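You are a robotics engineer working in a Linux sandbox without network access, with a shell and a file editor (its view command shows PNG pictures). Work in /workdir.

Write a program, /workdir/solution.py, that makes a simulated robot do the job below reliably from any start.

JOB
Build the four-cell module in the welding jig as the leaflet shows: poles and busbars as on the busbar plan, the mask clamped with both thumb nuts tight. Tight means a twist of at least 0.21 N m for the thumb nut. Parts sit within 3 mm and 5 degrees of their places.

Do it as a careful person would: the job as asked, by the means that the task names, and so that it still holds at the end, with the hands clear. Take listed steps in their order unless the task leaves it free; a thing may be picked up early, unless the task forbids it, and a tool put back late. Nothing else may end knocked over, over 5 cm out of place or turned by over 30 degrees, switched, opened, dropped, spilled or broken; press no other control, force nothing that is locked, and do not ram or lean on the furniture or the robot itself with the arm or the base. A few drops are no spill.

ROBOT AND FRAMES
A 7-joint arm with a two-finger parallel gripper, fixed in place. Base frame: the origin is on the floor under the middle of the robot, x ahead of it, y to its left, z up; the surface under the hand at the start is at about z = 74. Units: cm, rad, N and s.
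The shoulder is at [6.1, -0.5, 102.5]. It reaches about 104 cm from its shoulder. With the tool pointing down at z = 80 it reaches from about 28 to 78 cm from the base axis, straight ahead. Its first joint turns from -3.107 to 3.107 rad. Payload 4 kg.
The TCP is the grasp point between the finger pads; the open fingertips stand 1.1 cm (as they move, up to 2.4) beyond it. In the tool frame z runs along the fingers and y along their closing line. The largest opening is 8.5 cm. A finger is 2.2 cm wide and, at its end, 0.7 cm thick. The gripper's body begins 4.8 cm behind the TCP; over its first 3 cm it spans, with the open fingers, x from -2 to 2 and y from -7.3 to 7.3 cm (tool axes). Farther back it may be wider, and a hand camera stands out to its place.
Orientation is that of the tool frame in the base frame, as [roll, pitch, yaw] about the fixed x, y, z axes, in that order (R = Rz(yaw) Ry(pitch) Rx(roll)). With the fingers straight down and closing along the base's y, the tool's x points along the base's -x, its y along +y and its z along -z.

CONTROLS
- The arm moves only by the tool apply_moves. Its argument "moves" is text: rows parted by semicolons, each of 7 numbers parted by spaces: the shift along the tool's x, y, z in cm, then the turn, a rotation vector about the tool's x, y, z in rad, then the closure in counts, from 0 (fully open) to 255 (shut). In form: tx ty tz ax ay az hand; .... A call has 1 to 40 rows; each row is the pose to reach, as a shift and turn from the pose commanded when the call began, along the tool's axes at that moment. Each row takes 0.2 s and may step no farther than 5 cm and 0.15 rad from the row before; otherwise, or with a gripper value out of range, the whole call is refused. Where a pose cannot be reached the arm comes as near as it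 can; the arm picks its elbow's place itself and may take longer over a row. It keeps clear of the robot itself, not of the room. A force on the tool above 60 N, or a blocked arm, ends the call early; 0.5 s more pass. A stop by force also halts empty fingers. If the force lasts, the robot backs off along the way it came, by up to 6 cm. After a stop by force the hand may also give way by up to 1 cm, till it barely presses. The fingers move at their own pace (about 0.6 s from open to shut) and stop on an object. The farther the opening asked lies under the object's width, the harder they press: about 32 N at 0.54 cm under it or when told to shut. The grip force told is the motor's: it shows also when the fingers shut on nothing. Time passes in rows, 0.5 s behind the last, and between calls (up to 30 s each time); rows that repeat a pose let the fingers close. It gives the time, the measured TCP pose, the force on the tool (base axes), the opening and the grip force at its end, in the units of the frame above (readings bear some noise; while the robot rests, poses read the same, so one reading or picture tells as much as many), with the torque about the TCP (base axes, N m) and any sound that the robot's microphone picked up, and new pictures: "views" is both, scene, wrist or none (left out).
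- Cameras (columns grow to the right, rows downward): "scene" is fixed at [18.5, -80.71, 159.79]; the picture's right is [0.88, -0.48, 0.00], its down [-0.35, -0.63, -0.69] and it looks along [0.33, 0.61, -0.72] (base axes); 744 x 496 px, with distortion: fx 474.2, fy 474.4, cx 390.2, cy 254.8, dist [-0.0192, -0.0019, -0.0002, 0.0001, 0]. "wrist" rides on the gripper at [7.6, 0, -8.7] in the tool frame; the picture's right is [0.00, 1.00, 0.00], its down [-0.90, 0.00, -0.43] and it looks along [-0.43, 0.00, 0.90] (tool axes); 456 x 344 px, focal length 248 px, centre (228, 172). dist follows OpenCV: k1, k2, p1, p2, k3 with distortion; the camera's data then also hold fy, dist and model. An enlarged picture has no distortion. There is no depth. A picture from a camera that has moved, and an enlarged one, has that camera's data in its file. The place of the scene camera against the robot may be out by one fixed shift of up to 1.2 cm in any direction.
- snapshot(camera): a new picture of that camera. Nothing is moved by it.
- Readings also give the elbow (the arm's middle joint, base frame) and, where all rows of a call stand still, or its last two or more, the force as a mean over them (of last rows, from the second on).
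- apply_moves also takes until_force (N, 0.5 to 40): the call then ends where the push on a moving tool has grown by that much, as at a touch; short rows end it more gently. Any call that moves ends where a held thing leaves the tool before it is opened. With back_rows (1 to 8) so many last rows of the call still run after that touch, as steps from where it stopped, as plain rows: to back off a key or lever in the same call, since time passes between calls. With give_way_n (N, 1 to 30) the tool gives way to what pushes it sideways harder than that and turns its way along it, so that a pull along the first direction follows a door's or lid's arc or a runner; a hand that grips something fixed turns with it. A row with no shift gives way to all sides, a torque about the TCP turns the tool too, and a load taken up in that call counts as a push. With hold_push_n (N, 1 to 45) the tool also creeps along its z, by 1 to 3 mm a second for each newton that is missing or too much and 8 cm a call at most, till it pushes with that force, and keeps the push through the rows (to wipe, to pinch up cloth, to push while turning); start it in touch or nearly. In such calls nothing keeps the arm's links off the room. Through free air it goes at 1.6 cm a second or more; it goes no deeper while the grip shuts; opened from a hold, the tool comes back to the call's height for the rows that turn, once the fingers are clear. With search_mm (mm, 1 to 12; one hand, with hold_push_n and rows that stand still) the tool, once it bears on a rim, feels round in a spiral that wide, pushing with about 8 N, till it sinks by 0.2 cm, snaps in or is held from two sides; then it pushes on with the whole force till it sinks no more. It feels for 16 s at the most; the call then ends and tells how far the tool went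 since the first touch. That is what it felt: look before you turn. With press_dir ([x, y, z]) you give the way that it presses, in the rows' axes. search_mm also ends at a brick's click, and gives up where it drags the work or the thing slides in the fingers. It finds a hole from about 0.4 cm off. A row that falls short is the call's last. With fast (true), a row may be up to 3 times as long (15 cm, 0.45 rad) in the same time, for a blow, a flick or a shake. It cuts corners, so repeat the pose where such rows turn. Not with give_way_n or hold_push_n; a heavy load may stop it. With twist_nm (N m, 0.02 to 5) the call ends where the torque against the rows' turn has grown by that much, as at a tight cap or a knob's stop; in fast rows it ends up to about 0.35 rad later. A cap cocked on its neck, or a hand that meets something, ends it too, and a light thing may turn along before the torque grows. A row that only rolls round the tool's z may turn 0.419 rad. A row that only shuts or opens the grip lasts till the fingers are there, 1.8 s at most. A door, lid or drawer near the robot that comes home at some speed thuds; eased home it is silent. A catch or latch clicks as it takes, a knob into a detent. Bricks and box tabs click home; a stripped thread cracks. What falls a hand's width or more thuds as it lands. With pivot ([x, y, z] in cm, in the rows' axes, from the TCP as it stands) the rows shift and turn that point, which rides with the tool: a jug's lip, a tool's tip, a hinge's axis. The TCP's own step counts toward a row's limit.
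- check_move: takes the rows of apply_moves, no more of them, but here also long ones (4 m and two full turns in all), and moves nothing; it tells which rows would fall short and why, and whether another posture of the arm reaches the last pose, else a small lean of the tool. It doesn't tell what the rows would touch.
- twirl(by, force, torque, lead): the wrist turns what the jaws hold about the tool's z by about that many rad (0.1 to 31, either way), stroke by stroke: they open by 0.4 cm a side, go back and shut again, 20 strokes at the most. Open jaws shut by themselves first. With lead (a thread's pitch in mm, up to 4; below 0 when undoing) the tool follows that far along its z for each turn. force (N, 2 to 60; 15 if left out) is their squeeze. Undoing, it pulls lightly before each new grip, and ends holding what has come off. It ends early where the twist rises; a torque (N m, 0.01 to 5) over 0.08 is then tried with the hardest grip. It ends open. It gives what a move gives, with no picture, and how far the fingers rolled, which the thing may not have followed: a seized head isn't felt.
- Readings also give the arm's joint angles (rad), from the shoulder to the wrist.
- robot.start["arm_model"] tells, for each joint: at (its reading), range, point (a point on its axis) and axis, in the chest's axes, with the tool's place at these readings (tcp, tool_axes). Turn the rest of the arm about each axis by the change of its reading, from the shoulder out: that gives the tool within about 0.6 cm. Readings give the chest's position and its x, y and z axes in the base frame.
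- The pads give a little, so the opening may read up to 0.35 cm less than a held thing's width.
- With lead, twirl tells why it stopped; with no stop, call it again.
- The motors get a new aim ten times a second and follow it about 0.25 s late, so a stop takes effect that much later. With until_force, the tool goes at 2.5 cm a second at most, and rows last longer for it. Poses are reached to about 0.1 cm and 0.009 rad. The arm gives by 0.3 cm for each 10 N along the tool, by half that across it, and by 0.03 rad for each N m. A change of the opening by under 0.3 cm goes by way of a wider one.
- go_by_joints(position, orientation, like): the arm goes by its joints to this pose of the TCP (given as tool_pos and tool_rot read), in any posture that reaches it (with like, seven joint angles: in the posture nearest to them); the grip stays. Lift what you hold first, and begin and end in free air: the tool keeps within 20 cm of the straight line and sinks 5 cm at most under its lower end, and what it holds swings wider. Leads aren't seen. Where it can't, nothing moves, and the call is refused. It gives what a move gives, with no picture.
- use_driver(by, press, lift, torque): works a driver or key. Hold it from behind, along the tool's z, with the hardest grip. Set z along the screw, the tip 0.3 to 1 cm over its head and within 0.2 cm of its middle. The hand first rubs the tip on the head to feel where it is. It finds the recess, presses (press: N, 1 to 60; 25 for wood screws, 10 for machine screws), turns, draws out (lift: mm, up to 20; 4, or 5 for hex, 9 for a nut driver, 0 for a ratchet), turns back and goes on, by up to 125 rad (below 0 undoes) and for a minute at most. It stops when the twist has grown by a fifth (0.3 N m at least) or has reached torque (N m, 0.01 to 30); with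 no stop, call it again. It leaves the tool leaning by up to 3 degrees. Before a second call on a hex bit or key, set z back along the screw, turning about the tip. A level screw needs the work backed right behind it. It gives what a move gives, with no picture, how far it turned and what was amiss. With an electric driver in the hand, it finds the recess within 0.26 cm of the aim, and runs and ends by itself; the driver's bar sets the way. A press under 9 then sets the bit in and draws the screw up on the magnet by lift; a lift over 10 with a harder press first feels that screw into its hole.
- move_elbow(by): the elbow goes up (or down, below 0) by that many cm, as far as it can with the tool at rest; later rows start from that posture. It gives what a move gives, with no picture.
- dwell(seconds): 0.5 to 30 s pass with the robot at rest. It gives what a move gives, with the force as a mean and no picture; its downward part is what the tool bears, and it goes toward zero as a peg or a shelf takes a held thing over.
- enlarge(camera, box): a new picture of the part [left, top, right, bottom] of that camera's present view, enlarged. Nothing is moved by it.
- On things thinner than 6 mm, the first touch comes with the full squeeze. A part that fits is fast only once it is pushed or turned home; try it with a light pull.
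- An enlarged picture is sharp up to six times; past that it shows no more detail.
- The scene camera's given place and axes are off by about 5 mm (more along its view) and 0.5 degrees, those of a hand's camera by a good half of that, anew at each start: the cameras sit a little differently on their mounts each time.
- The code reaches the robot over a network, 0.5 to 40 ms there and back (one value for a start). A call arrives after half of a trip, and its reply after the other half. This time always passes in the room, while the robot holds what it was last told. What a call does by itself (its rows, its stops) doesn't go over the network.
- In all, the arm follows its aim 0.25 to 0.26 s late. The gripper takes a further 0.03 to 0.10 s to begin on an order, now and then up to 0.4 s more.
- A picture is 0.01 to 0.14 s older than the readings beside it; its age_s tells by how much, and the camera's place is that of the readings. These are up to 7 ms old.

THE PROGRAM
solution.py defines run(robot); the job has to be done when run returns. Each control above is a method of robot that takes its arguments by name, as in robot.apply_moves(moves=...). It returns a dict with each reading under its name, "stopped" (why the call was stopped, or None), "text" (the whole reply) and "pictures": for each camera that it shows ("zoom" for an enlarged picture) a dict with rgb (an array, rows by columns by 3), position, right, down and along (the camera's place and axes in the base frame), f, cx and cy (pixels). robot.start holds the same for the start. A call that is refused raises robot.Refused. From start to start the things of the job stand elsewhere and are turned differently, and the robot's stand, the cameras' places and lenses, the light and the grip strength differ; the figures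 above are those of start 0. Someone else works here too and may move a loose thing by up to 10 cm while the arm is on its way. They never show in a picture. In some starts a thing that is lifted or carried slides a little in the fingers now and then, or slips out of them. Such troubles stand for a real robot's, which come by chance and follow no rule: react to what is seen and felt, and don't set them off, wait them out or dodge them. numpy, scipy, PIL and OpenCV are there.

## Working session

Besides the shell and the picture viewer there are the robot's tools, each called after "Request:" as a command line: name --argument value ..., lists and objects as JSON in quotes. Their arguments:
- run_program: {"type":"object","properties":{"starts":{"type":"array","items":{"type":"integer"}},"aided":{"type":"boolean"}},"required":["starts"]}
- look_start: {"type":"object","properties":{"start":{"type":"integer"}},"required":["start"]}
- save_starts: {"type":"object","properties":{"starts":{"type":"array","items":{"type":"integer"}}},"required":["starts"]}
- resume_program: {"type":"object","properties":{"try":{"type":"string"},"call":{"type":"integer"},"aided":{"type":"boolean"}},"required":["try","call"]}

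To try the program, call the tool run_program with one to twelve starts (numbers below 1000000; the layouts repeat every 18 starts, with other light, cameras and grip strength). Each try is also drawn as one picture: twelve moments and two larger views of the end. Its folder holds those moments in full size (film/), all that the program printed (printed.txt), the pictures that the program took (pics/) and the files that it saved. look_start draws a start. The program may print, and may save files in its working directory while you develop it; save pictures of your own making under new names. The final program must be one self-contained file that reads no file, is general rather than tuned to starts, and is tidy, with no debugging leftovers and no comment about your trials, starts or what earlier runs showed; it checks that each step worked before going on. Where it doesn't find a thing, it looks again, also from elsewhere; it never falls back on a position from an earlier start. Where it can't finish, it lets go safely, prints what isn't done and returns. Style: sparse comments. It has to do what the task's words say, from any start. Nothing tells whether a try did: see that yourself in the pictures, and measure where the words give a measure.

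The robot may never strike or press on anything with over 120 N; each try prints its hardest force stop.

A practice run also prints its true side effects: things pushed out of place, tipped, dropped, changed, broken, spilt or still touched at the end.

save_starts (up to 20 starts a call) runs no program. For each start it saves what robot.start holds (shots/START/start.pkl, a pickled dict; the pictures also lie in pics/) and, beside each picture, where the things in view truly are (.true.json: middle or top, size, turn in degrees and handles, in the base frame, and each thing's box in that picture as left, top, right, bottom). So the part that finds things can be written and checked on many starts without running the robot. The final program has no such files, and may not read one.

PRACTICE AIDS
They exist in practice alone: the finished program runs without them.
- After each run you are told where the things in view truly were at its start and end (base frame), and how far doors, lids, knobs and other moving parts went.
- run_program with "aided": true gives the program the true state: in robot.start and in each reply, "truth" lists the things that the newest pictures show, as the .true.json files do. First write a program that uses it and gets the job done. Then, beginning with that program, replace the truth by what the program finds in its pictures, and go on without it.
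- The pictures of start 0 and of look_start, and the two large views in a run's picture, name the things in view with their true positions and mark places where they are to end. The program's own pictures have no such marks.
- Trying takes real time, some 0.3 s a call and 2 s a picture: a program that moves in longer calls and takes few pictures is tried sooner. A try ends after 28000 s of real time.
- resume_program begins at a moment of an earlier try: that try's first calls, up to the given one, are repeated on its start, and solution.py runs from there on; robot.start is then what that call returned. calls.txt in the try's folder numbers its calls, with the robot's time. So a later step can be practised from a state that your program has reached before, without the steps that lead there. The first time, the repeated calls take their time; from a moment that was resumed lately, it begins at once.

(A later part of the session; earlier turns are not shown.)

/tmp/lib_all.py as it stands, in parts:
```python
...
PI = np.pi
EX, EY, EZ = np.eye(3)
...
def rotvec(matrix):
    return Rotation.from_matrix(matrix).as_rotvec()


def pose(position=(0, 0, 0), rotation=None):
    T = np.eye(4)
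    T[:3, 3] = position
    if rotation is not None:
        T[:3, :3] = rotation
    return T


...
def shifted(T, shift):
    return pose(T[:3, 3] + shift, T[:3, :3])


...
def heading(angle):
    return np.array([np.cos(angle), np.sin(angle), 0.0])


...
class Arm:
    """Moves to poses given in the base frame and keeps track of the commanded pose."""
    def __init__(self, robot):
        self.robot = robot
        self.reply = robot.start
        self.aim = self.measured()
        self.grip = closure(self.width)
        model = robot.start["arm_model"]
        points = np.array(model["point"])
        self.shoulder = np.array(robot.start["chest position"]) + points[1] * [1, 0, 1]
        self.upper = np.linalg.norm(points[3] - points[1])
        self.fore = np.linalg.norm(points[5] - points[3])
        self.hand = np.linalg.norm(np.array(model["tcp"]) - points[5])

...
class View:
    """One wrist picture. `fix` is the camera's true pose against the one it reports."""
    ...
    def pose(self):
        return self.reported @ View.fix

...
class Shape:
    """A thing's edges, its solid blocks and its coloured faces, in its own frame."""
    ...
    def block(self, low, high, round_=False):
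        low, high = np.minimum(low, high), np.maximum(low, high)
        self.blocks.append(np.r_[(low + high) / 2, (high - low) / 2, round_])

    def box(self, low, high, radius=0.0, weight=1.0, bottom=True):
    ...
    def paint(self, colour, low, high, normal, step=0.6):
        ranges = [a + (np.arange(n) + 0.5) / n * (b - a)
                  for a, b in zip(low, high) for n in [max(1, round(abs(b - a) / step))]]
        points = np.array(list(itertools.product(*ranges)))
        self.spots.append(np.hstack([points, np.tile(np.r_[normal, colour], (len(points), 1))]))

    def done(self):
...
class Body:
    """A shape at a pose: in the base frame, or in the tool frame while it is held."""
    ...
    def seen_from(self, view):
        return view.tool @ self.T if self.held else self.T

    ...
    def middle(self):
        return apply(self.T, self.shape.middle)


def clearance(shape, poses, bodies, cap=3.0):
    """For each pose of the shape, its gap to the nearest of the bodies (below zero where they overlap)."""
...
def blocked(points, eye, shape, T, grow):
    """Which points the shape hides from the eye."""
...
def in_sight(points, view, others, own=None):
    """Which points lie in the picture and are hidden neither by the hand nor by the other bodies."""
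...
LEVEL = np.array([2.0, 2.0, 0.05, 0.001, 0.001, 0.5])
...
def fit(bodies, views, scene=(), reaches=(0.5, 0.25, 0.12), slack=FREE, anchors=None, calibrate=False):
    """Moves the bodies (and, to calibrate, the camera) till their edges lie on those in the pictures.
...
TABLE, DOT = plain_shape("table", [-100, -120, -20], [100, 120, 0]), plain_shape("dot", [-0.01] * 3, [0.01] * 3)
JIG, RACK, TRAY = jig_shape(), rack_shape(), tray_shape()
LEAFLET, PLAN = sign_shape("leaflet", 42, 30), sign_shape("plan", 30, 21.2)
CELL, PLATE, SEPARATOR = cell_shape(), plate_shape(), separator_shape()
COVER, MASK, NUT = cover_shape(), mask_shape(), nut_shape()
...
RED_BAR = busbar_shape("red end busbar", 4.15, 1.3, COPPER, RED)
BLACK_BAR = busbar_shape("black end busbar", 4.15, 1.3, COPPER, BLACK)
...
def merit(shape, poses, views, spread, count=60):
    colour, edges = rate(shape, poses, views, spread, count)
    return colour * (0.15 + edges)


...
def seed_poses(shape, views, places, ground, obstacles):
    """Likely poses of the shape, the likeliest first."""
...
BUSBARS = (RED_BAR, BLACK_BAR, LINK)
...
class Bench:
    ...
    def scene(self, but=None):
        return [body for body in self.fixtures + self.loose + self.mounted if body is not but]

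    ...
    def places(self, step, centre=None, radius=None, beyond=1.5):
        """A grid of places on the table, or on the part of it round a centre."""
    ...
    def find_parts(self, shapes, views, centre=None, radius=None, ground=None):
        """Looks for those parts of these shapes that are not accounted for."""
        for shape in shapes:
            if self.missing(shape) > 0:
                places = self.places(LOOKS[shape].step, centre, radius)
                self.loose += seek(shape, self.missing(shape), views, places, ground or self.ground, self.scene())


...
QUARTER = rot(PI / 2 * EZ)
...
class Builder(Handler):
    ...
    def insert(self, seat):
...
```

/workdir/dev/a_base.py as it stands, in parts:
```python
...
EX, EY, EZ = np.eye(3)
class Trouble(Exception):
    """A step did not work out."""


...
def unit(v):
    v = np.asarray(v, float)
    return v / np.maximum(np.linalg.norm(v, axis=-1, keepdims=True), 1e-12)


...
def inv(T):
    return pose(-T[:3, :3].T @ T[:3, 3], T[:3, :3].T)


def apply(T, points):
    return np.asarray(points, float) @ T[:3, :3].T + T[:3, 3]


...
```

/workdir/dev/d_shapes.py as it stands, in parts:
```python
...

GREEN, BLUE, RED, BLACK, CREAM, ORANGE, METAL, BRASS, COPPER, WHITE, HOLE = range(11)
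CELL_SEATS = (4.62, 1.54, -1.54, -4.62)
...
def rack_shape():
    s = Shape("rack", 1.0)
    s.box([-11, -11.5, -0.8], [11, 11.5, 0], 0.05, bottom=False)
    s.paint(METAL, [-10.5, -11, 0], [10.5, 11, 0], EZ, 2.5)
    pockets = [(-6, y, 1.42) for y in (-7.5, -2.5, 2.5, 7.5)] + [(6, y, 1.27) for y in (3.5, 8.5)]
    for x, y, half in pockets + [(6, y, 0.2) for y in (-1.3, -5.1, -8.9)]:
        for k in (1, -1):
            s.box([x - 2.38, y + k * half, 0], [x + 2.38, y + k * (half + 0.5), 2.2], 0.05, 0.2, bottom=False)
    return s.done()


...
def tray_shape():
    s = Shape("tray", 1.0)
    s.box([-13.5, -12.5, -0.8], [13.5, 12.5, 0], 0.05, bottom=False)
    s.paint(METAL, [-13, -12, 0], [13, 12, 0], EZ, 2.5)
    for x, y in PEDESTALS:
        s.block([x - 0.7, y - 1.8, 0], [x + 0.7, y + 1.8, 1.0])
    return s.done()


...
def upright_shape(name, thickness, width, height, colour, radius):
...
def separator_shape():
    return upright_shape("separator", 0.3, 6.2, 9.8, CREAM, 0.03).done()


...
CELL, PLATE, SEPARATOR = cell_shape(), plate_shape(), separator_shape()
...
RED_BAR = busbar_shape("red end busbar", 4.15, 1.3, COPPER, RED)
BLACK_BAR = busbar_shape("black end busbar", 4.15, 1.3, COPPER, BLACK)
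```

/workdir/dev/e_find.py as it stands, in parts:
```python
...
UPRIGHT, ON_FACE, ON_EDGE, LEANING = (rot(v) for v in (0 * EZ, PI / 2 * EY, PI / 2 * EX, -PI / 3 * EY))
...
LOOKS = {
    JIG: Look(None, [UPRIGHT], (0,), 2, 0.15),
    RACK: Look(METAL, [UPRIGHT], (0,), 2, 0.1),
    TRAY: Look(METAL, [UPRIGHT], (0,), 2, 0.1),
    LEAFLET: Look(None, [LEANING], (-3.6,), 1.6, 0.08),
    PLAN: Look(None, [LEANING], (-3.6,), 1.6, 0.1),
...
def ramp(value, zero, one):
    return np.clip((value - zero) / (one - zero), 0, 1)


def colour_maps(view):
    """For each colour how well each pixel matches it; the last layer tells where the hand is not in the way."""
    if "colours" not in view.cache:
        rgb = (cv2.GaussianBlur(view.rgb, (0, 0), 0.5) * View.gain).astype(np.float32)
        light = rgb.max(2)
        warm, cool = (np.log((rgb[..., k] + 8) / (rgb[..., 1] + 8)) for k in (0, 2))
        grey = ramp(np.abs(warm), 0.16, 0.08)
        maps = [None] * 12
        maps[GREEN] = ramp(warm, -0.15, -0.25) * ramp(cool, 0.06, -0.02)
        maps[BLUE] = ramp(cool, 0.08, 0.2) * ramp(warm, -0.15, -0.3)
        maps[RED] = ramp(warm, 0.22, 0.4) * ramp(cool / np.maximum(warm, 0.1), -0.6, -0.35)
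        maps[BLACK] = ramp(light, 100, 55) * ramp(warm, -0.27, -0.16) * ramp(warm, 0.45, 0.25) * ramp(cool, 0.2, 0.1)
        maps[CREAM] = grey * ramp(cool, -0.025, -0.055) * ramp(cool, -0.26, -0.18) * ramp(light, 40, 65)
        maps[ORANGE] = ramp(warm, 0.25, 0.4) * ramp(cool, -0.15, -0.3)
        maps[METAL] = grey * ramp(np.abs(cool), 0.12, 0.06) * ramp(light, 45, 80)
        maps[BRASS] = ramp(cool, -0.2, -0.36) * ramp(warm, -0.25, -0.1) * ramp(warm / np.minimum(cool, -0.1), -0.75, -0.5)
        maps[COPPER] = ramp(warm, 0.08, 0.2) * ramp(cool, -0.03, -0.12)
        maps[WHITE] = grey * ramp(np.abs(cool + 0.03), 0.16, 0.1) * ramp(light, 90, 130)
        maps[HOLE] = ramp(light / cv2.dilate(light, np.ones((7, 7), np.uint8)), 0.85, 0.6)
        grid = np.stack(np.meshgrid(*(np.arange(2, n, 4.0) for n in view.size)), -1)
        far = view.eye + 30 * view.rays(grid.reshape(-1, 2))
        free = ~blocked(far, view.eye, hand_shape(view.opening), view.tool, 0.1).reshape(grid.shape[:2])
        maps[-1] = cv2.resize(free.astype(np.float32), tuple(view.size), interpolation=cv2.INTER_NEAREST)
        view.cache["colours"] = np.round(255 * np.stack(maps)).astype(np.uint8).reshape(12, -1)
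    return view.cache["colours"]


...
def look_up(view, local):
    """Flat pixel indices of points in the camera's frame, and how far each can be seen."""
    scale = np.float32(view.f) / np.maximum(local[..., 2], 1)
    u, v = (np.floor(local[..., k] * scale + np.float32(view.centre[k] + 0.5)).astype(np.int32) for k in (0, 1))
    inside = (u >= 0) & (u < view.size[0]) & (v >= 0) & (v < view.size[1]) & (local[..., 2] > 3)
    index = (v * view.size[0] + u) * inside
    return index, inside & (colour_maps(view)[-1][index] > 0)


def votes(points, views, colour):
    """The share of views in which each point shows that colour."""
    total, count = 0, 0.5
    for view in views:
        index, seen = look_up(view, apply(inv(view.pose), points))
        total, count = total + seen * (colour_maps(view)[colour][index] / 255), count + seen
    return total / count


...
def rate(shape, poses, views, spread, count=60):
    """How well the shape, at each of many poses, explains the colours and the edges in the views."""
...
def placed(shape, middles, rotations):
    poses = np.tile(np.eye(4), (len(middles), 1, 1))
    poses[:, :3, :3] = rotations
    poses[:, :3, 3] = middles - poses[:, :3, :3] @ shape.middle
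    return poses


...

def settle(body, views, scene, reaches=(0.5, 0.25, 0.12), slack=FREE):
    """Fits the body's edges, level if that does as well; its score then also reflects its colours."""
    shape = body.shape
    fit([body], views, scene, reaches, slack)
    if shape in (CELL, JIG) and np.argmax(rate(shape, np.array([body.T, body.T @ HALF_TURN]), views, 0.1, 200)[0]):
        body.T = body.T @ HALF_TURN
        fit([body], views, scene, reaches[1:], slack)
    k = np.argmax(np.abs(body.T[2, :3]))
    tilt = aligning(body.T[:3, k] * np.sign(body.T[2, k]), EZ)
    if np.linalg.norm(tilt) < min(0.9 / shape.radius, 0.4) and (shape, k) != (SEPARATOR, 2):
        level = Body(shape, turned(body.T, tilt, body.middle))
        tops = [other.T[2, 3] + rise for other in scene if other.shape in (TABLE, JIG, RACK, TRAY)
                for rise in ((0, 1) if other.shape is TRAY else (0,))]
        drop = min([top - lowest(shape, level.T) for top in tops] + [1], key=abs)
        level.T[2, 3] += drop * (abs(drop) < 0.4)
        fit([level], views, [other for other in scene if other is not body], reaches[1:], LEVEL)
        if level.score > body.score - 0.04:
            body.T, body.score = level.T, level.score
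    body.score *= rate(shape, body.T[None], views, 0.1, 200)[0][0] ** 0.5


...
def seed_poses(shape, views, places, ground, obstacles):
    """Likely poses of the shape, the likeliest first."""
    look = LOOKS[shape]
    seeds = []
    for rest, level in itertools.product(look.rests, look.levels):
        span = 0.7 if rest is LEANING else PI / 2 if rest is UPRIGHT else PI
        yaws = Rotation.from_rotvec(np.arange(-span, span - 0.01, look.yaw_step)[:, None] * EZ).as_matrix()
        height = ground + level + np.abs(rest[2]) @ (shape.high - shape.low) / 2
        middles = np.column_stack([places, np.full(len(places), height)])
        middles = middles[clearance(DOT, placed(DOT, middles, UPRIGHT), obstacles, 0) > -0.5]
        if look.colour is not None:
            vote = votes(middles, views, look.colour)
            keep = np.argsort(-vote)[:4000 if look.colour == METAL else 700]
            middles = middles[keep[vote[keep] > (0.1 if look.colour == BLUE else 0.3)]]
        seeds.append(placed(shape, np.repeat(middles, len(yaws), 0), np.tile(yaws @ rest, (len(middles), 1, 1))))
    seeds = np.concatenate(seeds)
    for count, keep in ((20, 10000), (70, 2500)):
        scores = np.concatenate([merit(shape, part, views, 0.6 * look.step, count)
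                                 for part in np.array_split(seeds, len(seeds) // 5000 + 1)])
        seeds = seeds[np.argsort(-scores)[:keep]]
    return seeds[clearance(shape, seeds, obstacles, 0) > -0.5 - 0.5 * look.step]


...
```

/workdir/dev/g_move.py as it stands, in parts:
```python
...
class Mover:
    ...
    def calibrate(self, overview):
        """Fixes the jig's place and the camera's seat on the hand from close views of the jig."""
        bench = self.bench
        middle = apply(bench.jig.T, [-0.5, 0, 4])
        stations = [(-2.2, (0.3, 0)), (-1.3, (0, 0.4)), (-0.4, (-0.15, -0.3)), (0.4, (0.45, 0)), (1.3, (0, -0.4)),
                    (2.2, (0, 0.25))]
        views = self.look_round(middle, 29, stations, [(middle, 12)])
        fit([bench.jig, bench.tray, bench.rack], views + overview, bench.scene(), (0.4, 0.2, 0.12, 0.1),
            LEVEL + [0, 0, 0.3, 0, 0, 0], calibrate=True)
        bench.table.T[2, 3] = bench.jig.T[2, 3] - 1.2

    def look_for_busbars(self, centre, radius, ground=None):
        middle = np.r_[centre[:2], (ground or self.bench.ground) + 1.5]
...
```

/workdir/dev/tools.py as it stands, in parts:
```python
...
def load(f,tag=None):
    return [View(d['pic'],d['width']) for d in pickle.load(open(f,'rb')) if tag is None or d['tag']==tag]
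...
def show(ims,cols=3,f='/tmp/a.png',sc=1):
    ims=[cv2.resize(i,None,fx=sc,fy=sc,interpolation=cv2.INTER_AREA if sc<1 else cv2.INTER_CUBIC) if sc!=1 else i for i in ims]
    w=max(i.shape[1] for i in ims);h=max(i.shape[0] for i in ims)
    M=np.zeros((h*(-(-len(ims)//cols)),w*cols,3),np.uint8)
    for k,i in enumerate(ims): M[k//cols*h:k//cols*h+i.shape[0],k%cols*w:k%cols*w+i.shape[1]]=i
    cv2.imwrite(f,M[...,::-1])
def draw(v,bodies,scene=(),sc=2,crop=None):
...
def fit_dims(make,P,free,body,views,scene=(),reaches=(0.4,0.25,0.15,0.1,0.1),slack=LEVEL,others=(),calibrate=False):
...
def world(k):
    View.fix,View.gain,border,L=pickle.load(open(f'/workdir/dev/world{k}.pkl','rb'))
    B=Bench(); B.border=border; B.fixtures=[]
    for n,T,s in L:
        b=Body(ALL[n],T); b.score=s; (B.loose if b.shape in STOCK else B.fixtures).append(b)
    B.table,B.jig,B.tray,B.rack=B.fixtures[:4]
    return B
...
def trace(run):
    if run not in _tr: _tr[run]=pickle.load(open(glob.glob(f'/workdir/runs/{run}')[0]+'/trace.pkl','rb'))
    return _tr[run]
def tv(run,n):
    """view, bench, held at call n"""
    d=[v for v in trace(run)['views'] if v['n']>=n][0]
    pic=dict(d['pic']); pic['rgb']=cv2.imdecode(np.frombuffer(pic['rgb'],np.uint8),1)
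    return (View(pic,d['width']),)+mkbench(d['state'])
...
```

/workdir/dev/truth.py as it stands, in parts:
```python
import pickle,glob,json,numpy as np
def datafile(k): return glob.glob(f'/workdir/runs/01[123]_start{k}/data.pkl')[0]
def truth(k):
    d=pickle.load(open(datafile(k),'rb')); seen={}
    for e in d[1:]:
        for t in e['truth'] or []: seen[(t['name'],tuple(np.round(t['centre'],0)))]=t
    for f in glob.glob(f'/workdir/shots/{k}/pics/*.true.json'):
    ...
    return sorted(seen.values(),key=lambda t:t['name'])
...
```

View /tmp/a.png

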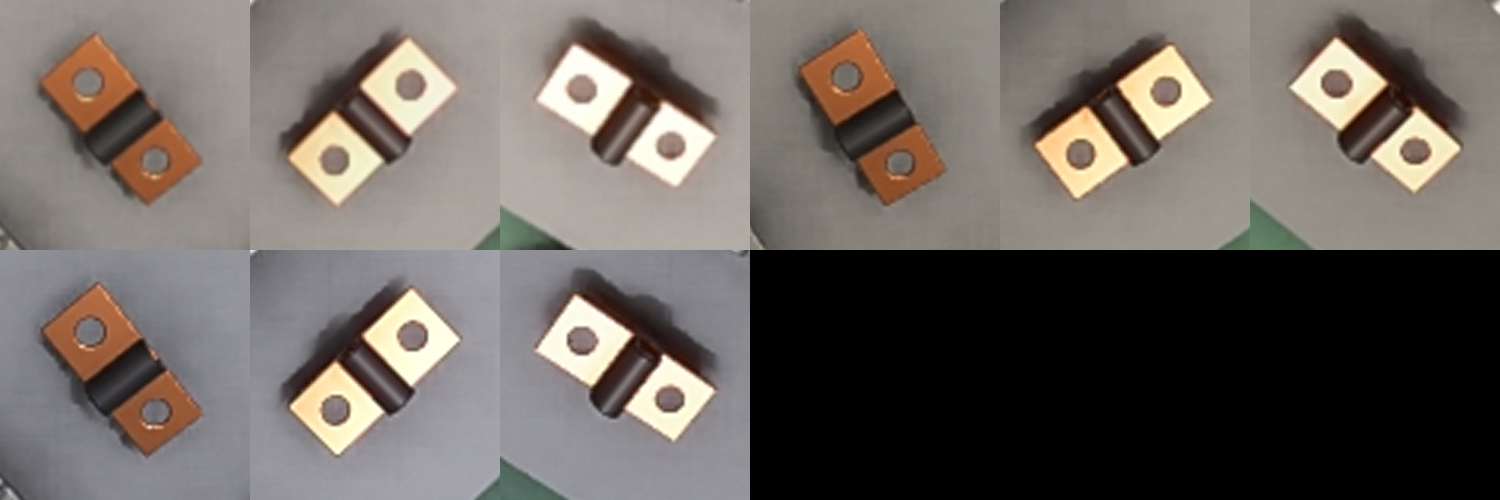

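```bash
cd /workdir/dev && export OMP_NUM_THREADS=1 OPENBLAS_NUM_THREADS=1 && tail -8 ../runs/014_start7/calls.txt | cut -c1-220; cat ../runs/014_start7/printed.txt | tail -20; ls ../runs/014_start7/film; cat > /tmp/t.py <<'EOF'
import sys; sys.path.insert(0,'/workdir/dev')
from tools import *
v,B,h=tv('014_start7',61); print(v.opening)
ims=[]
for dz in np.arange(2.25,4.1,.25):
    b=Body(h.shape,shifted(h.T,dz*EZ),True); fit([b],[v],B.scene(),(0.5,.25,.1,.1),np.array([0.5, 0.03, 1, 0.004, 0.2, 0.004])); print(dz,b.T[:3,3]-h.T[:3,3],'%.2f'%b.score,np.degrees(rotvec(b.T[:3,:3]@h.T[:3,:3].T)))
ims=[draw(v,[b],B.scene(),1.6)]
import glob
f=sorted(glob.glob('../runs/014_start7/film/*'))
ims.append(cv2.imread(f[-1])[...,::-1])
show(ims,2)
EOF
python /tmp/t.py
```

```text
54 147.1 s dwell
55 147.1 s enlarge
56 149.8 s apply_moves
57 151.1 s apply_moves
58 152.4 s apply_moves
59 156.1 s apply_moves
60 157.1 s dwell
61 157.1 s enlarge
ne 1621, in insert
    view = self.measure_hold()
  File "solution.py", line 1702, in new
    r = old(self, *a, **k)
  File "solution.py", line 1537, in measure_hold
    raise Trouble("the %s is not seen in the fingers" % held.shape.name)
<run_path>.Trouble: the end plate is not seen in the fingers

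00_0s.png
01_7s.png
02_13s.png
03_20s.png
04_26s.png
05_61s.png
06_76s.png
07_112s.png
08_121s.png
09_142s.png
10_150s.png
11_157s.png
4.28
2.25 [0.146 0.001 2.082] 0.66 [-0.001 -1.047  0.013]
2.5 [-0.03   0.001  2.675] 0.68 [-0.013 -0.142  0.023]
2.75 [-0.179  0.002  3.163] 0.86 [ 0.013 -0.037  0.015]
3.0 [-0.182  0.002  3.173] 0.86 [ 0.013 -0.009  0.015]
3.25 [-0.185  0.002  3.184] 0.86 [0.014 0.019 0.015]
3.5 [-0.187  0.002  3.192] 0.86 [0.014 0.041 0.015]
3.75 [-0.311  0.002  3.533] 0.54 [-0.001 -2.397  0.024]
4.0 [-0.454  0.     3.967] 0.56 [-0.008 -3.68   0.018]
```

View /tmp/a.png

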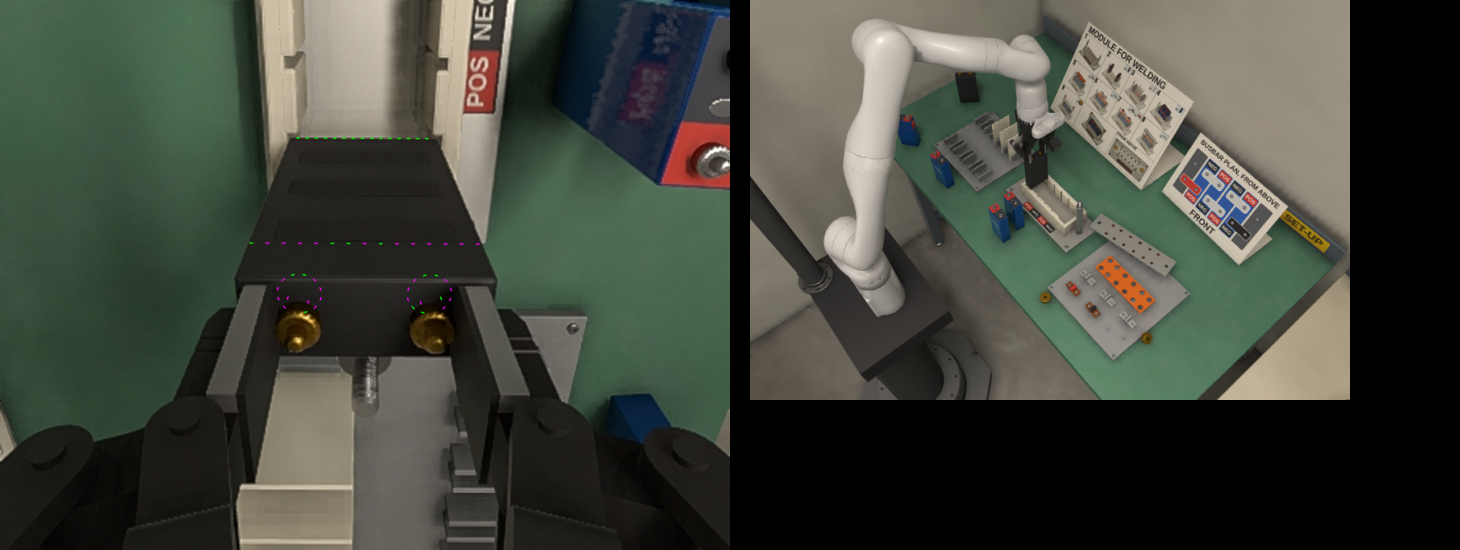

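```bash
cd /workdir/dev && export OMP_NUM_THREADS=1 OPENBLAS_NUM_THREADS=1 && cat > /tmp/t.py <<'EOF'
import sys; sys.path.insert(0,'/workdir/dev')
from tools import *
for run in ('014_start2','014_start13'):
    for d in trace(run)['views']:
        if d['n']<50: continue
        v=tv(run,d['n'])[0]; A=d['state']['aim']
        print(d['n'],v.tool[:3,3]-A[:3,3],np.degrees(rotvec(v.tool[:3,:3]@A[:3,:3].T)).round(2))
def mk(hx,hy,r,t):
    s=Shape('x',1.0); s.box([-hx,-hy,-t],[hx,hy,0],r,bottom=False); return s.done()
for run,J in (('014_start2',(46,-6)),('014_start7',(56,-6)),('014_start13',(56,-16))):
    vs=[tv(run,d['n'])[0] for d in trace(run)['views'] if d['n']<49]; B=tv(run,51)[1]
    print(View.fix[:3,3],B.jig.T[:3,3])
    fit([B.jig],vs,B.scene(),(.2,.12,.1),LEVEL+[0,0,.3,0,0,0],calibrate=True); print(View.fix[:3,3],B.jig.T[:3,3])
    for b,P in ((B.tray,dict(hx=13.5,hy=12.5,r=.05,t=.8)),(B.rack,dict(hx=11,hy=11.5,r=.05,t=.8))):
        fit_dims(mk,P,['hx','hy'],b,vs,B.scene(),(.3,.2,.15,.15),LEVEL+[0,0,.3,0,0,0])
EOF
python /tmp/t.py
```

```text
51 [ 0.045 -0.017 -0.15 ] [-0.06  0.12  0.1 ]
55 [-0.069 -0.016  0.103] [-0.02 -0.01  0.15]
61 [ 0.06  -0.047  0.115] [ 0.07 -0.03  0.28]
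64 [ 0.037 -0.074  0.058] [0.03 0.2  0.1 ]
67 [ 0.087 -0.054 -0.009] [-0.07 -0.21 -0.07]
70 [ 0.08  -0.098 -0.036] [-0.15  0.05 -0.19]
77 [-0.066  0.009 -0.023] [ 0.04 -0.03  0.05]
80 [-0.078 -0.036 -0.031] [-0.01  0.08 -0.02]
84 [0.026 0.097 0.089] [-0.06  0.25 -0.02]
90 [ 0.041 -0.009  0.007] [ 0.03 -0.01 -0.14]
93 [ 0.003 -0.138 -0.018] [-0.14 -0.08  0.02]
96 [ 0.005 -0.051 -0.029] [0.04 0.12 0.14]
99 [ 0.025 -0.022  0.007] [ 0.05  0.02 -0.21]
106 [ 0.02  -0.099  0.011] [-0.03 -0.01 -0.01]
109 [ 0.038 -0.019  0.01 ] [-0.02  0.23  0.06]
51 [-0.075 -0.072  0.011] [-0.06 -0.05  0.09]
55 [ 0.061 -0.039  0.025] [ 0.14 -0.1  -0.06]
61 [ 0.095 -0.044 -0.017] [ 0.13 -0.01 -0.21]
64 [-0.019  0.095  0.065] [ 0.04 -0.03 -0.32]
67 [0.003 0.033 0.062] [-0.09 -0.04  0.02]
70 [-0.064  0.028  0.014] [-0.15 -0.04 -0.13]
77 [-0.041 -0.082  0.026] [ 0.04 -0.01  0.03]
80 [ 0.035 -0.036 -0.163] [ 0.05  0.14 -0.02]
84 [ 0.098 -0.087 -0.099] [-0.14  0.05 -0.12]
90 [-0.011 -0.017  0.074] [-0.03  0.16 -0.07]
93 [0.116 0.008 0.028] [ 0.32  0.06 -0.16]
96 [ 0.082  0.029 -0.045] [-0.04 -0.03  0.18]
99 [ 0.123 -0.042 -0.014] [ 0.32 -0.09  0.05]
106 [ 0.009 -0.092  0.021] [-0.03  0.14 -0.04]
109 [-0.122 -0.092 -0.051] [0.05 0.09 0.15]
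[-0.046  0.074  0.101] [45.978 -6.029 75.216]
[-0.052  0.043  0.114] [45.977 -6.029 75.217]
hx=13.463(0.013), hy=12.467(0.013) | rms 0.038 n 735/767 [ 42.474 -36.513  74.753] [-0.018  0.02   0.04 ]
hx=10.979(0.015), hy=11.491(0.018) | rms 0.043 n 512/542 [43.444 23.959 74.711] [0.032 0.007 0.023]
[-0.156 -0.156  0.189] [56.079 -6.013 75.216]
[-0.158 -0.173  0.202] [56.08  -6.013 75.217]
hx=13.468(0.024), hy=12.457(0.015) | rms 0.035 n 604/634 [ 52.602 -36.516  74.736] [ 0.01  -0.039  0.01 ]
hx=10.991(0.019), hy=11.473(0.018) | rms 0.046 n 465/493 [53.607 23.941 74.687] [-0.006 -0.02   0.041]
[0.    0.028 0.479] [ 55.987 -15.982  75.157]
[-0.001  0.018  0.493] [ 55.987 -15.981  75.155]
hx=13.478(0.014), hy=12.481(0.012) | rms 0.035 n 711/718 [ 52.489 -46.477  74.641] [0.037 0.015 0.128]
hx=10.977(0.018), hy=11.479(0.019) | rms 0.042 n 495/504 [53.472 14.019 74.685] [0.028 0.023 0.084]
```

```bash
cd /workdir/dev && mkdir -p old && cp [a-x]_*.py old/ && python - <<'EOF'
import re
def sub(f,a,b,n=1):
    s=open(f).read(); assert a in s,(f,a); open(f,'w').write(s.replace(a,b) if n==0 else s.replace(a,b,n))
sub('a_base.py','''    """A step did not work out."""
''','''    """A step did not work out; `place` is where things may have changed."""

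    def __init__(self, message, place=None):
        super().__init__(message)
        self.place = place
''')
sub('d_shapes.py','GREEN, BLUE, RED, BLACK, CREAM, ORANGE, METAL, BRASS, COPPER, WHITE, HOLE = range(11)','GREEN, BLUE, RED, BLACK, CREAM, ORANGE, METAL, BRASS, COPPER, WHITE, HOLE, DARK, OPEN = range(13)')
sub('d_shapes.py','[-11, -11.5, -0.8], [11, 11.5, 0], 0.05','[-10.98, -11.48, -0.8], [10.98, 11.48, 0], 0.15')
sub('d_shapes.py','[-13.5, -12.5, -0.8], [13.5, 12.5, 0], 0.05','[-13.48, -12.48, -0.8], [13.48, 12.48, 0], 0.15')
sub('d_shapes.py','''        s.block([x - 0.7, y - 1.8, 0], [x + 0.7, y + 1.8, 1.0])
''','''        s.block([x - 0.7, y - 1.8, 0], [x + 0.7, y + 1.8, 1.0])
''')
sub('d_shapes.py','''    return upright_shape("separator", 0.3, 6.2, 9.8, CREAM, 0.03).done()''','''    s = upright_shape("separator", 0.3, 6.2, 9.8, CREAM, 0.03)
    s.paint(CREAM, [0, -3, 9.8], [0, 3, 9.8], EZ, 1.5)
    for k in (1, -1):
        s.paint(CREAM, [0, k * 3.1, 4.5], [0, k * 3.1, 9.6], k * EY, 1.7)
    return s.done()''')
sub('d_shapes.py','4.15, 1.3, COPPER, BLACK)','4.15, 1.3, COPPER, DARK)')
sub('e_find.py','maps = [None] * 12','glare = ramp(view.rgb[..., 0].astype(np.float32), 205, 235)\n        maps = [None] * (OPEN + 1)')
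sub('e_find.py','''        maps[COPPER] = ramp(warm, 0.08, 0.2) * ramp(cool, -0.03, -0.12)
''','''        maps[BRASS] = np.maximum(maps[BRASS], 0.5 * glare * ramp(warm, 0.2, 0.1))
        maps[COPPER] = np.maximum(ramp(warm, 0.08, 0.2) * ramp(cool, -0.03, -0.12), 0.8 * glare * ramp(cool, 0.08, 0.02))
''')
sub('e_find.py','''        grid = np.stack(np.meshgrid(*(np.arange(2, n, 4.0)''','''        maps[DARK] = ramp(light, 150, 90) * ramp(np.abs(warm), 0.3, 0.2)
        grid = np.stack(np.meshgrid(*(np.arange(2, n, 4.0)''')
sub('e_find.py','maps[-1] = cv2','maps[OPEN] = cv2')
sub('e_find.py','reshape(12, -1)','reshape(len(maps), -1)')
sub('e_find.py','colour_maps(view)[-1]','colour_maps(view)[OPEN]')
sub('e_find.py','the last layer tells','the layer OPEN tells')
sub('e_find.py','''def settle(body,''','''def colour_share(body, views, scene):
    """How much of what should be seen of the body shows its colours."""
    spots = body.shape.spots
    total, count = 0.0, 0.5 + 0.02 * len(spots)
    for view in views:
        T = body.seen_from(view)
        points, normals = apply(T, spots[:, :3]), spots[:, 3:6] @ T[:3, :3].T
        weight = ramp(np.sum(unit(view.eye - points) * normals, 1), 0.05, 0.4)
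        weight *= in_sight(points, view, [other for other in scene if other is not body])
        index = look_up(view, apply(inv(view.pose), points))[0]
        total += weight @ colour_maps(view)[spots[:, 6].astype(int), index] / 255
        count += weight.sum()
    return total / count


def settle(body,''')
sub('e_find.py','body.score *= rate(shape, body.T[None], views, 0.1, 200)[0][0] ** 0.5','body.score *= colour_share(body, views, scene) ** 0.5')
sub('e_find.py','''            vote = votes(middles, views, look.colour)
''','''            around = [EX, EY, -EX, -EY] if look.colour == COPPER else [0]
            vote = np.max([votes(middles + step, views, look.colour) for step in around], axis=0)
''')
sub('g_move.py','''        bench.table.T[2, 3] = bench.jig.T[2, 3] - 1.2
''','''        bench.table.T[2, 3] = bench.jig.T[2, 3] - 1.2
        bench.tray.T[2, 3] = bench.rack.T[2, 3] = bench.ground + 0.8
''')
EOF
export OMP_NUM_THREADS=1 OPENBLAS_NUM_THREADS=1; cat > /tmp/t.py <<'EOF'
import sys,time; sys.path.insert(0,'/workdir/dev')
from tools import *
for run in sys.argv[1:]:
    vs=[tv(run,n)[0] for n in (42,45,48)]; B=tv(run,48)[1]; t=time.time()
    B.find_parts(BUSBARS,vs,apply(B.tray.T,[-6.5,0,0]),13)
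    print(run,[(b.shape.name[:3],b.T[:3,3].round(2),round(b.score,2)) for b in B.loose if b.shape in BUSBARS],time.time()-t)
    v,B,h=tv(run,109 if run[-1]!='7' else 51)
    for b in B.loose:
        if b.shape is SEPARATOR: settle(b,[v],B.scene(b)); print(b.T[:3,3],b.score,b.evidence)
    vs=[tv(run,d['n'])[0] for d in trace(run)['views'] if d['n']<49]; B=tv(run,51)[1]
    for b in (B.tray,B.rack): fit([b],vs,B.scene(),(.3,.2,.15,.15),LEVEL+[0,0,.3,0,0,0]); print(b.T[:3,3])
EOF
python /tmp/t.py 014_start2 014_start7 014_start13
```

```text
014_start2 [('red', array([ 33.52, -29.06,  75.9 ]), np.float64(0.73)), ('lin', array([ 38.55, -43.86,  75.85]), np.float64(0.83)), ('lin', array([ 38.48, -36.52,  75.87]), np.float64(0.82)), ('lin', array([ 37.98, -28.82,  75.81]), np.float64(0.69))] 30.050445795059204
[49.433 15.113 74.708] 0.754249318097463 20.799999999999997
[49.691 18.793 74.339] 0.742428205615067 58.99999999999997
[49.422 22.848 74.481] 0.8030099995571547 64.0
[ 42.499 -36.514  74.735]
[43.442 23.962 74.699]
014_start7 [('red', array([ 43.6 , -29.01,  75.71]), np.float64(0.71)), ('bla', array([ 43.59, -36.52,  75.7 ]), np.float64(0.66)), ('lin', array([ 48.59, -36.5 ,  75.71]), np.float64(0.78)), ('lin', array([ 48.59, -43.99,  75.71]), np.float64(0.78)), ('lin', array([ 48.59, -29.03,  75.77]), np.float64(0.77))] 30.98470425605774
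[59.575 18.915 74.902] 0.0 0
[59.562 22.765 74.921] 0.0 0
[59.575 15.114 74.916] 0.0 12.400000000000002
[ 52.602 -36.531  74.688]
[53.597 23.952 74.696]
014_start13 [('red', array([ 43.51, -39.03,  75.8 ]), np.float64(0.73)), ('lin', array([ 48.5 , -46.5 ,  75.65]), np.float64(0.79)), ('lin', array([ 48.37, -38.97,  75.73]), np.float64(0.78)), ('lin', array([ 48.5 , -54.01,  75.64]), np.float64(0.77))] 27.363871097564697
[59.397 12.905 74.491] 0.7856758812051804 62.999999999999986
[59.444  5.121 74.585] 0.7532060900940245 20.799999999999997
[59.173  8.569 74.49 ] 0.40733324870883053 58.99999999999997
[ 52.512 -46.44   74.667]
[53.46  14.004 74.713]
```

```bash
cd /workdir/dev && export OMP_NUM_THREADS=1 OPENBLAS_NUM_THREADS=1; cat > /tmp/t.py <<'EOF'
import sys,time; sys.path.insert(0,'/workdir/dev')
from tools import *
for run in sys.argv[1:]:
    vs=[tv(run,n)[0] for n in (42,45,48)]; B=tv(run,48)[1]; t=time.time()
    B.tray.T[2,3]=B.ground+.8
    b=Body(BLACK_BAR,B.tray.T@pose([-9,0,1],QUARTER)); settle(b,vs,B.scene()); print(b.score,b.middle,merit(BLACK_BAR,b.T[None],vs,.3,70),[votes(b.middle[None]+s,vs,COPPER) for s in (EX,EY,-EX,-EY)])
    seeds=seed_poses(BLACK_BAR,vs,B.places(.5,apply(B.tray.T,[-6.5,0,0]),13),B.ground,B.scene()[1:])
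    m=seeds[:,:3,:3]@BLACK_BAR.middle+seeds[:,:3,3]; d=np.linalg.norm(m-b.middle,axis=1)
    print(len(seeds),np.flatnonzero(d<.5)[:5],merit(BLACK_BAR,seeds[:5],vs,.3,70),m[:200:20].round(1).tolist(),time.time()-t)
EOF
python /tmp/t.py 014_start2 014_start13
```

```text
0.7059886301198727 [ 33.495 -36.52   76.368] [0.518] [array([0.328]), array([0.248]), array([0.]), array([0.287])]
1423 [ 105  530 1103 1319] [0.439 0.432 0.431 0.428 0.428] [[43.0, -42.5, 75.4], [46.0, -39.5, 76.4], [47.5, -37.0, 75.7], [41.5, -35.5, 75.7], [43.0, -40.0, 75.4], [41.0, -33.5, 76.7], [41.5, -34.0, 76.7], [42.5, -34.5, 76.4], [46.0, -35.5, 76.4], [46.0, -40.0, 76.4]] 4.400498628616333
0.6851705118271587 [ 43.5   -46.505  76.302] [0.532] [array([0.332]), array([0.258]), array([0.]), array([0.525])]
1496 [ 52  79 422 484 529] [0.444 0.434 0.428 0.419 0.414] [[52.0, -41.5, 75.7], [52.0, -44.0, 75.7], [52.5, -47.5, 75.7], [54.5, -53.5, 75.3], [53.5, -54.0, 75.7], [51.5, -41.5, 76.7], [52.5, -49.5, 76.7], [53.0, -42.0, 76.3], [58.0, -43.0, 76.8], [53.0, -53.5, 76.7]] 4.404215574264526
```

```bash
cd /workdir/dev && export OMP_NUM_THREADS=1 OPENBLAS_NUM_THREADS=1; cat > ed.py <<'EOF'
def sub(f,a,b,n=1):
    f='/workdir/dev/'+f; s=open(f).read(); assert a in s,(f,a); open(f,'w').write(s.replace(a,b) if n==0 else s.replace(a,b,n))
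EOF
python - <<'EOF'
from ed import sub
sub('e_find.py','''def votes(points, views, colour):
    """The share of views in which each point shows that colour."""
    total, count = 0, 0.5
    for view in views:
        index, seen = look_up(view, apply(inv(view.pose), points))
''','''def votes(points, views, colour, screens=()):
    """The share of views in which each point shows that colour."""
    total, count = 0, 0.5
    for view in views:
        index, seen = look_up(view, apply(inv(view.pose), points))
        for body in screens:
            seen[seen] = ~blocked(points[seen], view.eye, body.shape, body.T, 0.0)
''')
sub('e_find.py','''        middles = middles[clearance(DOT, placed(DOT, middles, UPRIGHT), obstacles, 0) > -0.5]
        if look.colour is not None:
            around = [EX, EY, -EX, -EY] if look.colour == COPPER else [0]
            vote = np.max([votes(middles + step, views, look.colour) for step in around], axis=0)
''','''        dots = placed(DOT, middles, UPRIGHT)
        middles = middles[(clearance(DOT, dots, obstacles, 0) > -0.5) & (clearance(DOT, dots, parts, 1) > 0.2)]
        if look.colour is not None:
            around = [0.9 * heading(k * PI / 4) - 0.3 * EZ for k in range(8)] if look.colour == COPPER else [0]
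            vote = np.max([votes(middles + step, views, look.colour, parts) for step in around], axis=0)
''')
sub('e_find.py','''    look = LOOKS[shape]
    seeds = []
''','''    look = LOOKS[shape]
    parts = [body for body in obstacles if body.shape not in (JIG, RACK, TRAY, LEAFLET, PLAN)]
    seeds = []
''')
EOF
cat > /tmp/t.py <<'EOF'
import sys,time; sys.path.insert(0,'/workdir/dev')
from tools import *
for run in sys.argv[1:]:
    vs=[tv(run,n)[0] for n in (42,45,48)]; B=tv(run,48)[1]; t=time.time(); B.tray.T[2,3]=B.ground+.8
    B.find_parts(BUSBARS,vs,apply(B.tray.T,[-6.5,0,0]),13)
    print(run,*[(b.shape.name[:3],b.T[:3,3].round(2),float(round(b.score,2))) for b in B.loose if b.shape in BUSBARS],time.time()-t)
EOF
python /tmp/t.py 014_start2 014_start7 014_start13 & python find_all.py 8 3 & wait
```

```text
8 jig 0.67 tray 0.85 rack 0.53 leaf 0.73 plan 0.67 | cel 0.61 0.60 0.50 0.51 | end 0.72 0.65 | cov 0.61 | sep 0.69 0.71 0.59 | mas 0.69 | thu 0.67 0.69 79s
014_start2 ('red', array([ 33.5 , -29.04,  75.83]), 0.71) ('bla', array([ 33.49, -36.52,  75.82]), 0.71) ('lin', array([ 38.56, -43.87,  75.81]), 0.82) ('lin', array([ 38.49, -36.52,  75.82]), 0.81) ('lin', array([ 37.97, -28.81,  75.81]), 0.67) 28.03126621246338
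014_start7 ('red', array([ 43.61, -29.03,  75.81]), 0.75) ('bla', array([ 43.61, -36.51,  75.82]), 0.67) ('lin', array([ 48.59, -36.5 ,  75.8 ]), 0.81) ('lin', array([ 48.59, -43.98,  75.8 ]), 0.81) ('lin', array([ 48.59, -29.03,  75.8 ]), 0.74) 26.0325026512146
014_start13 ('red', array([ 43.51, -39.02,  75.76]), 0.73) ('bla', array([ 43.5 , -46.51,  75.75]), 0.68) ('lin', array([ 48.49, -46.5 ,  75.74]), 0.82) ('lin', array([ 48.5 , -53.99,  75.73]), 0.79) ('lin', array([ 48.37, -38.97,  75.74]), 0.74) 26.56678342819214
3 jig 0.70 tray 0.81 rack 0.62 leaf 0.78 plan 0.85 | cel 0.79 0.77 0.63 0.55 | end 0.67 0.57 | cov 0.71 | sep 0.66 0.60 0.59 | mas 0.69 | thu 0.77 0.72 53s
```

```bash
cd /workdir/dev && export OMP_NUM_THREADS=1 OPENBLAS_NUM_THREADS=1; cat >> tools.py <<'EOF'
def topmap(B,extra=(),sc=4.2):
    im=np.full((int(85*sc),int(130*sc),3),255,np.uint8)
    px=lambda p:np.round(np.stack([(65-p[...,1])*sc,(100-p[...,0])*sc],-1)*16).astype(np.int32)
    cv2.polylines(im,[px(B.border)],True,(0,150,0),1,cv2.LINE_AA,4)
    for r in (72,):
        cv2.polylines(im,[px(np.array([[6.1,-.5,0]+r*heading(a) for a in np.linspace(-1.2,1.2,50)]))],False,(255,0,0),1,cv2.LINE_AA,4)
    C={CELL:(0,0,255),PLATE:(0,0,0),COVER:(255,120,0),NUT:(200,160,0),MASK:(150,0,150),RED_BAR:(255,0,0)}
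    for b in B.scene()[1:]+list(extra):
        for k in b.shape.blocks:
            P=apply(b.T,k[:3]+k[3:6]*np.array(list(itertools.product((1,-1),repeat=3))))
            cv2.polylines(im,[cv2.convexHull(px(P))],True,C.get(b.shape,(130,130,130)),1,cv2.LINE_AA,4)
    return im
EOF
cat > /tmp/t.py <<'EOF'
import sys,time; sys.path.insert(0,'/workdir/dev')
from tools import *
ims=[]
for k in (1,15,9,5,6,16):
    B=world(k); im=topmap(B); cv2.putText(im,str(k),(3,15),0,.5,(0,0,0),1); ims.append(im)
    for b in B.loose:
        if np.linalg.norm(b.middle[:2]-[6.1,-.5])>68: print(k,b.shape.name,b.middle,'r %.1f'%np.linalg.norm(b.middle[:2]-[6.1,-.5]),b.T[:3,0],b.T[:3,2])
show(ims,3)
r=pickle.load(open('/workdir/shots/0/start.pkl','rb'))
class R: start=r
a=Arm(R); print(a.upper,a.fore,a.hand,a.shoulder, r['arm_model']['range'])
EOF
python /tmp/t.py
```

```text
1 cell [75.427 -3.273 80.   ] r 69.4 [-0.766 -0.643 -0.   ] [-0.  0.  1.]
1 end plate [78.736 14.899 79.987] r 74.3 [ 0.996 -0.084  0.   ] [-0. -0.  1.]
1 mask [ 72.391 -40.919  75.56 ] r 77.6 [ 0.315  0.948 -0.046] [0.143 0.001 0.99 ]
15 mask [ 68.01  -51.205  75.341] r 80.0 [0.136 0.991 0.001] [ 0.207 -0.029  0.978]
9 thumb nut [ 74.184 -43.978  74.816] r 80.8 [ 0.956  0.295 -0.   ] [ 0. -0.  1.]
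5 end plate [75.886 24.072 79.99 ] r 74.0 [ 0.678 -0.735  0.   ] [-0.  0.  1.]
5 mask [ 67.507 -44.295  75.326] r 75.4 [ 0.051  0.999 -0.002] [ 0.243 -0.01   0.97 ]
5 thumb nut [ 41.406 -60.016  74.816] r 69.2 [ 0.604 -0.797  0.   ] [0. 0. 1.]
6 end plate [70.254 31.152 80.006] r 71.5 [0.813 0.582 0.   ] [-0. -0.  1.]
6 end plate [61.874 43.747 75.042] r 71.2 [-0.005 -0.032 -0.999] [ 0.995 -0.102 -0.002]
16 cell [77.153 34.902 75.323] r 79.4 [-0. -0.  1.] [ 0.887 -0.462 -0.   ]
16 mask [ 66.859 -31.462  75.753] r 68.2 [-0. -1. -0.] [ 0. -0.  1.]
16 thumb nut [ 73.518 -20.631  74.81 ] r 70.4 [ 0.33  -0.944  0.   ] [-0.  0.  1.]
42.081669406048995 31.444365154984446 30.9500032310176 [  6.04   0.02 102.48] [[-3.05433, 3.05433], [-2.19911, 2.19911], [-3.05433, 3.05433], [0.03491, 2.53073], [-3.05433, 3.05433], [-2.04204, 2.04204], [-3.05433, 3.05433]]
```

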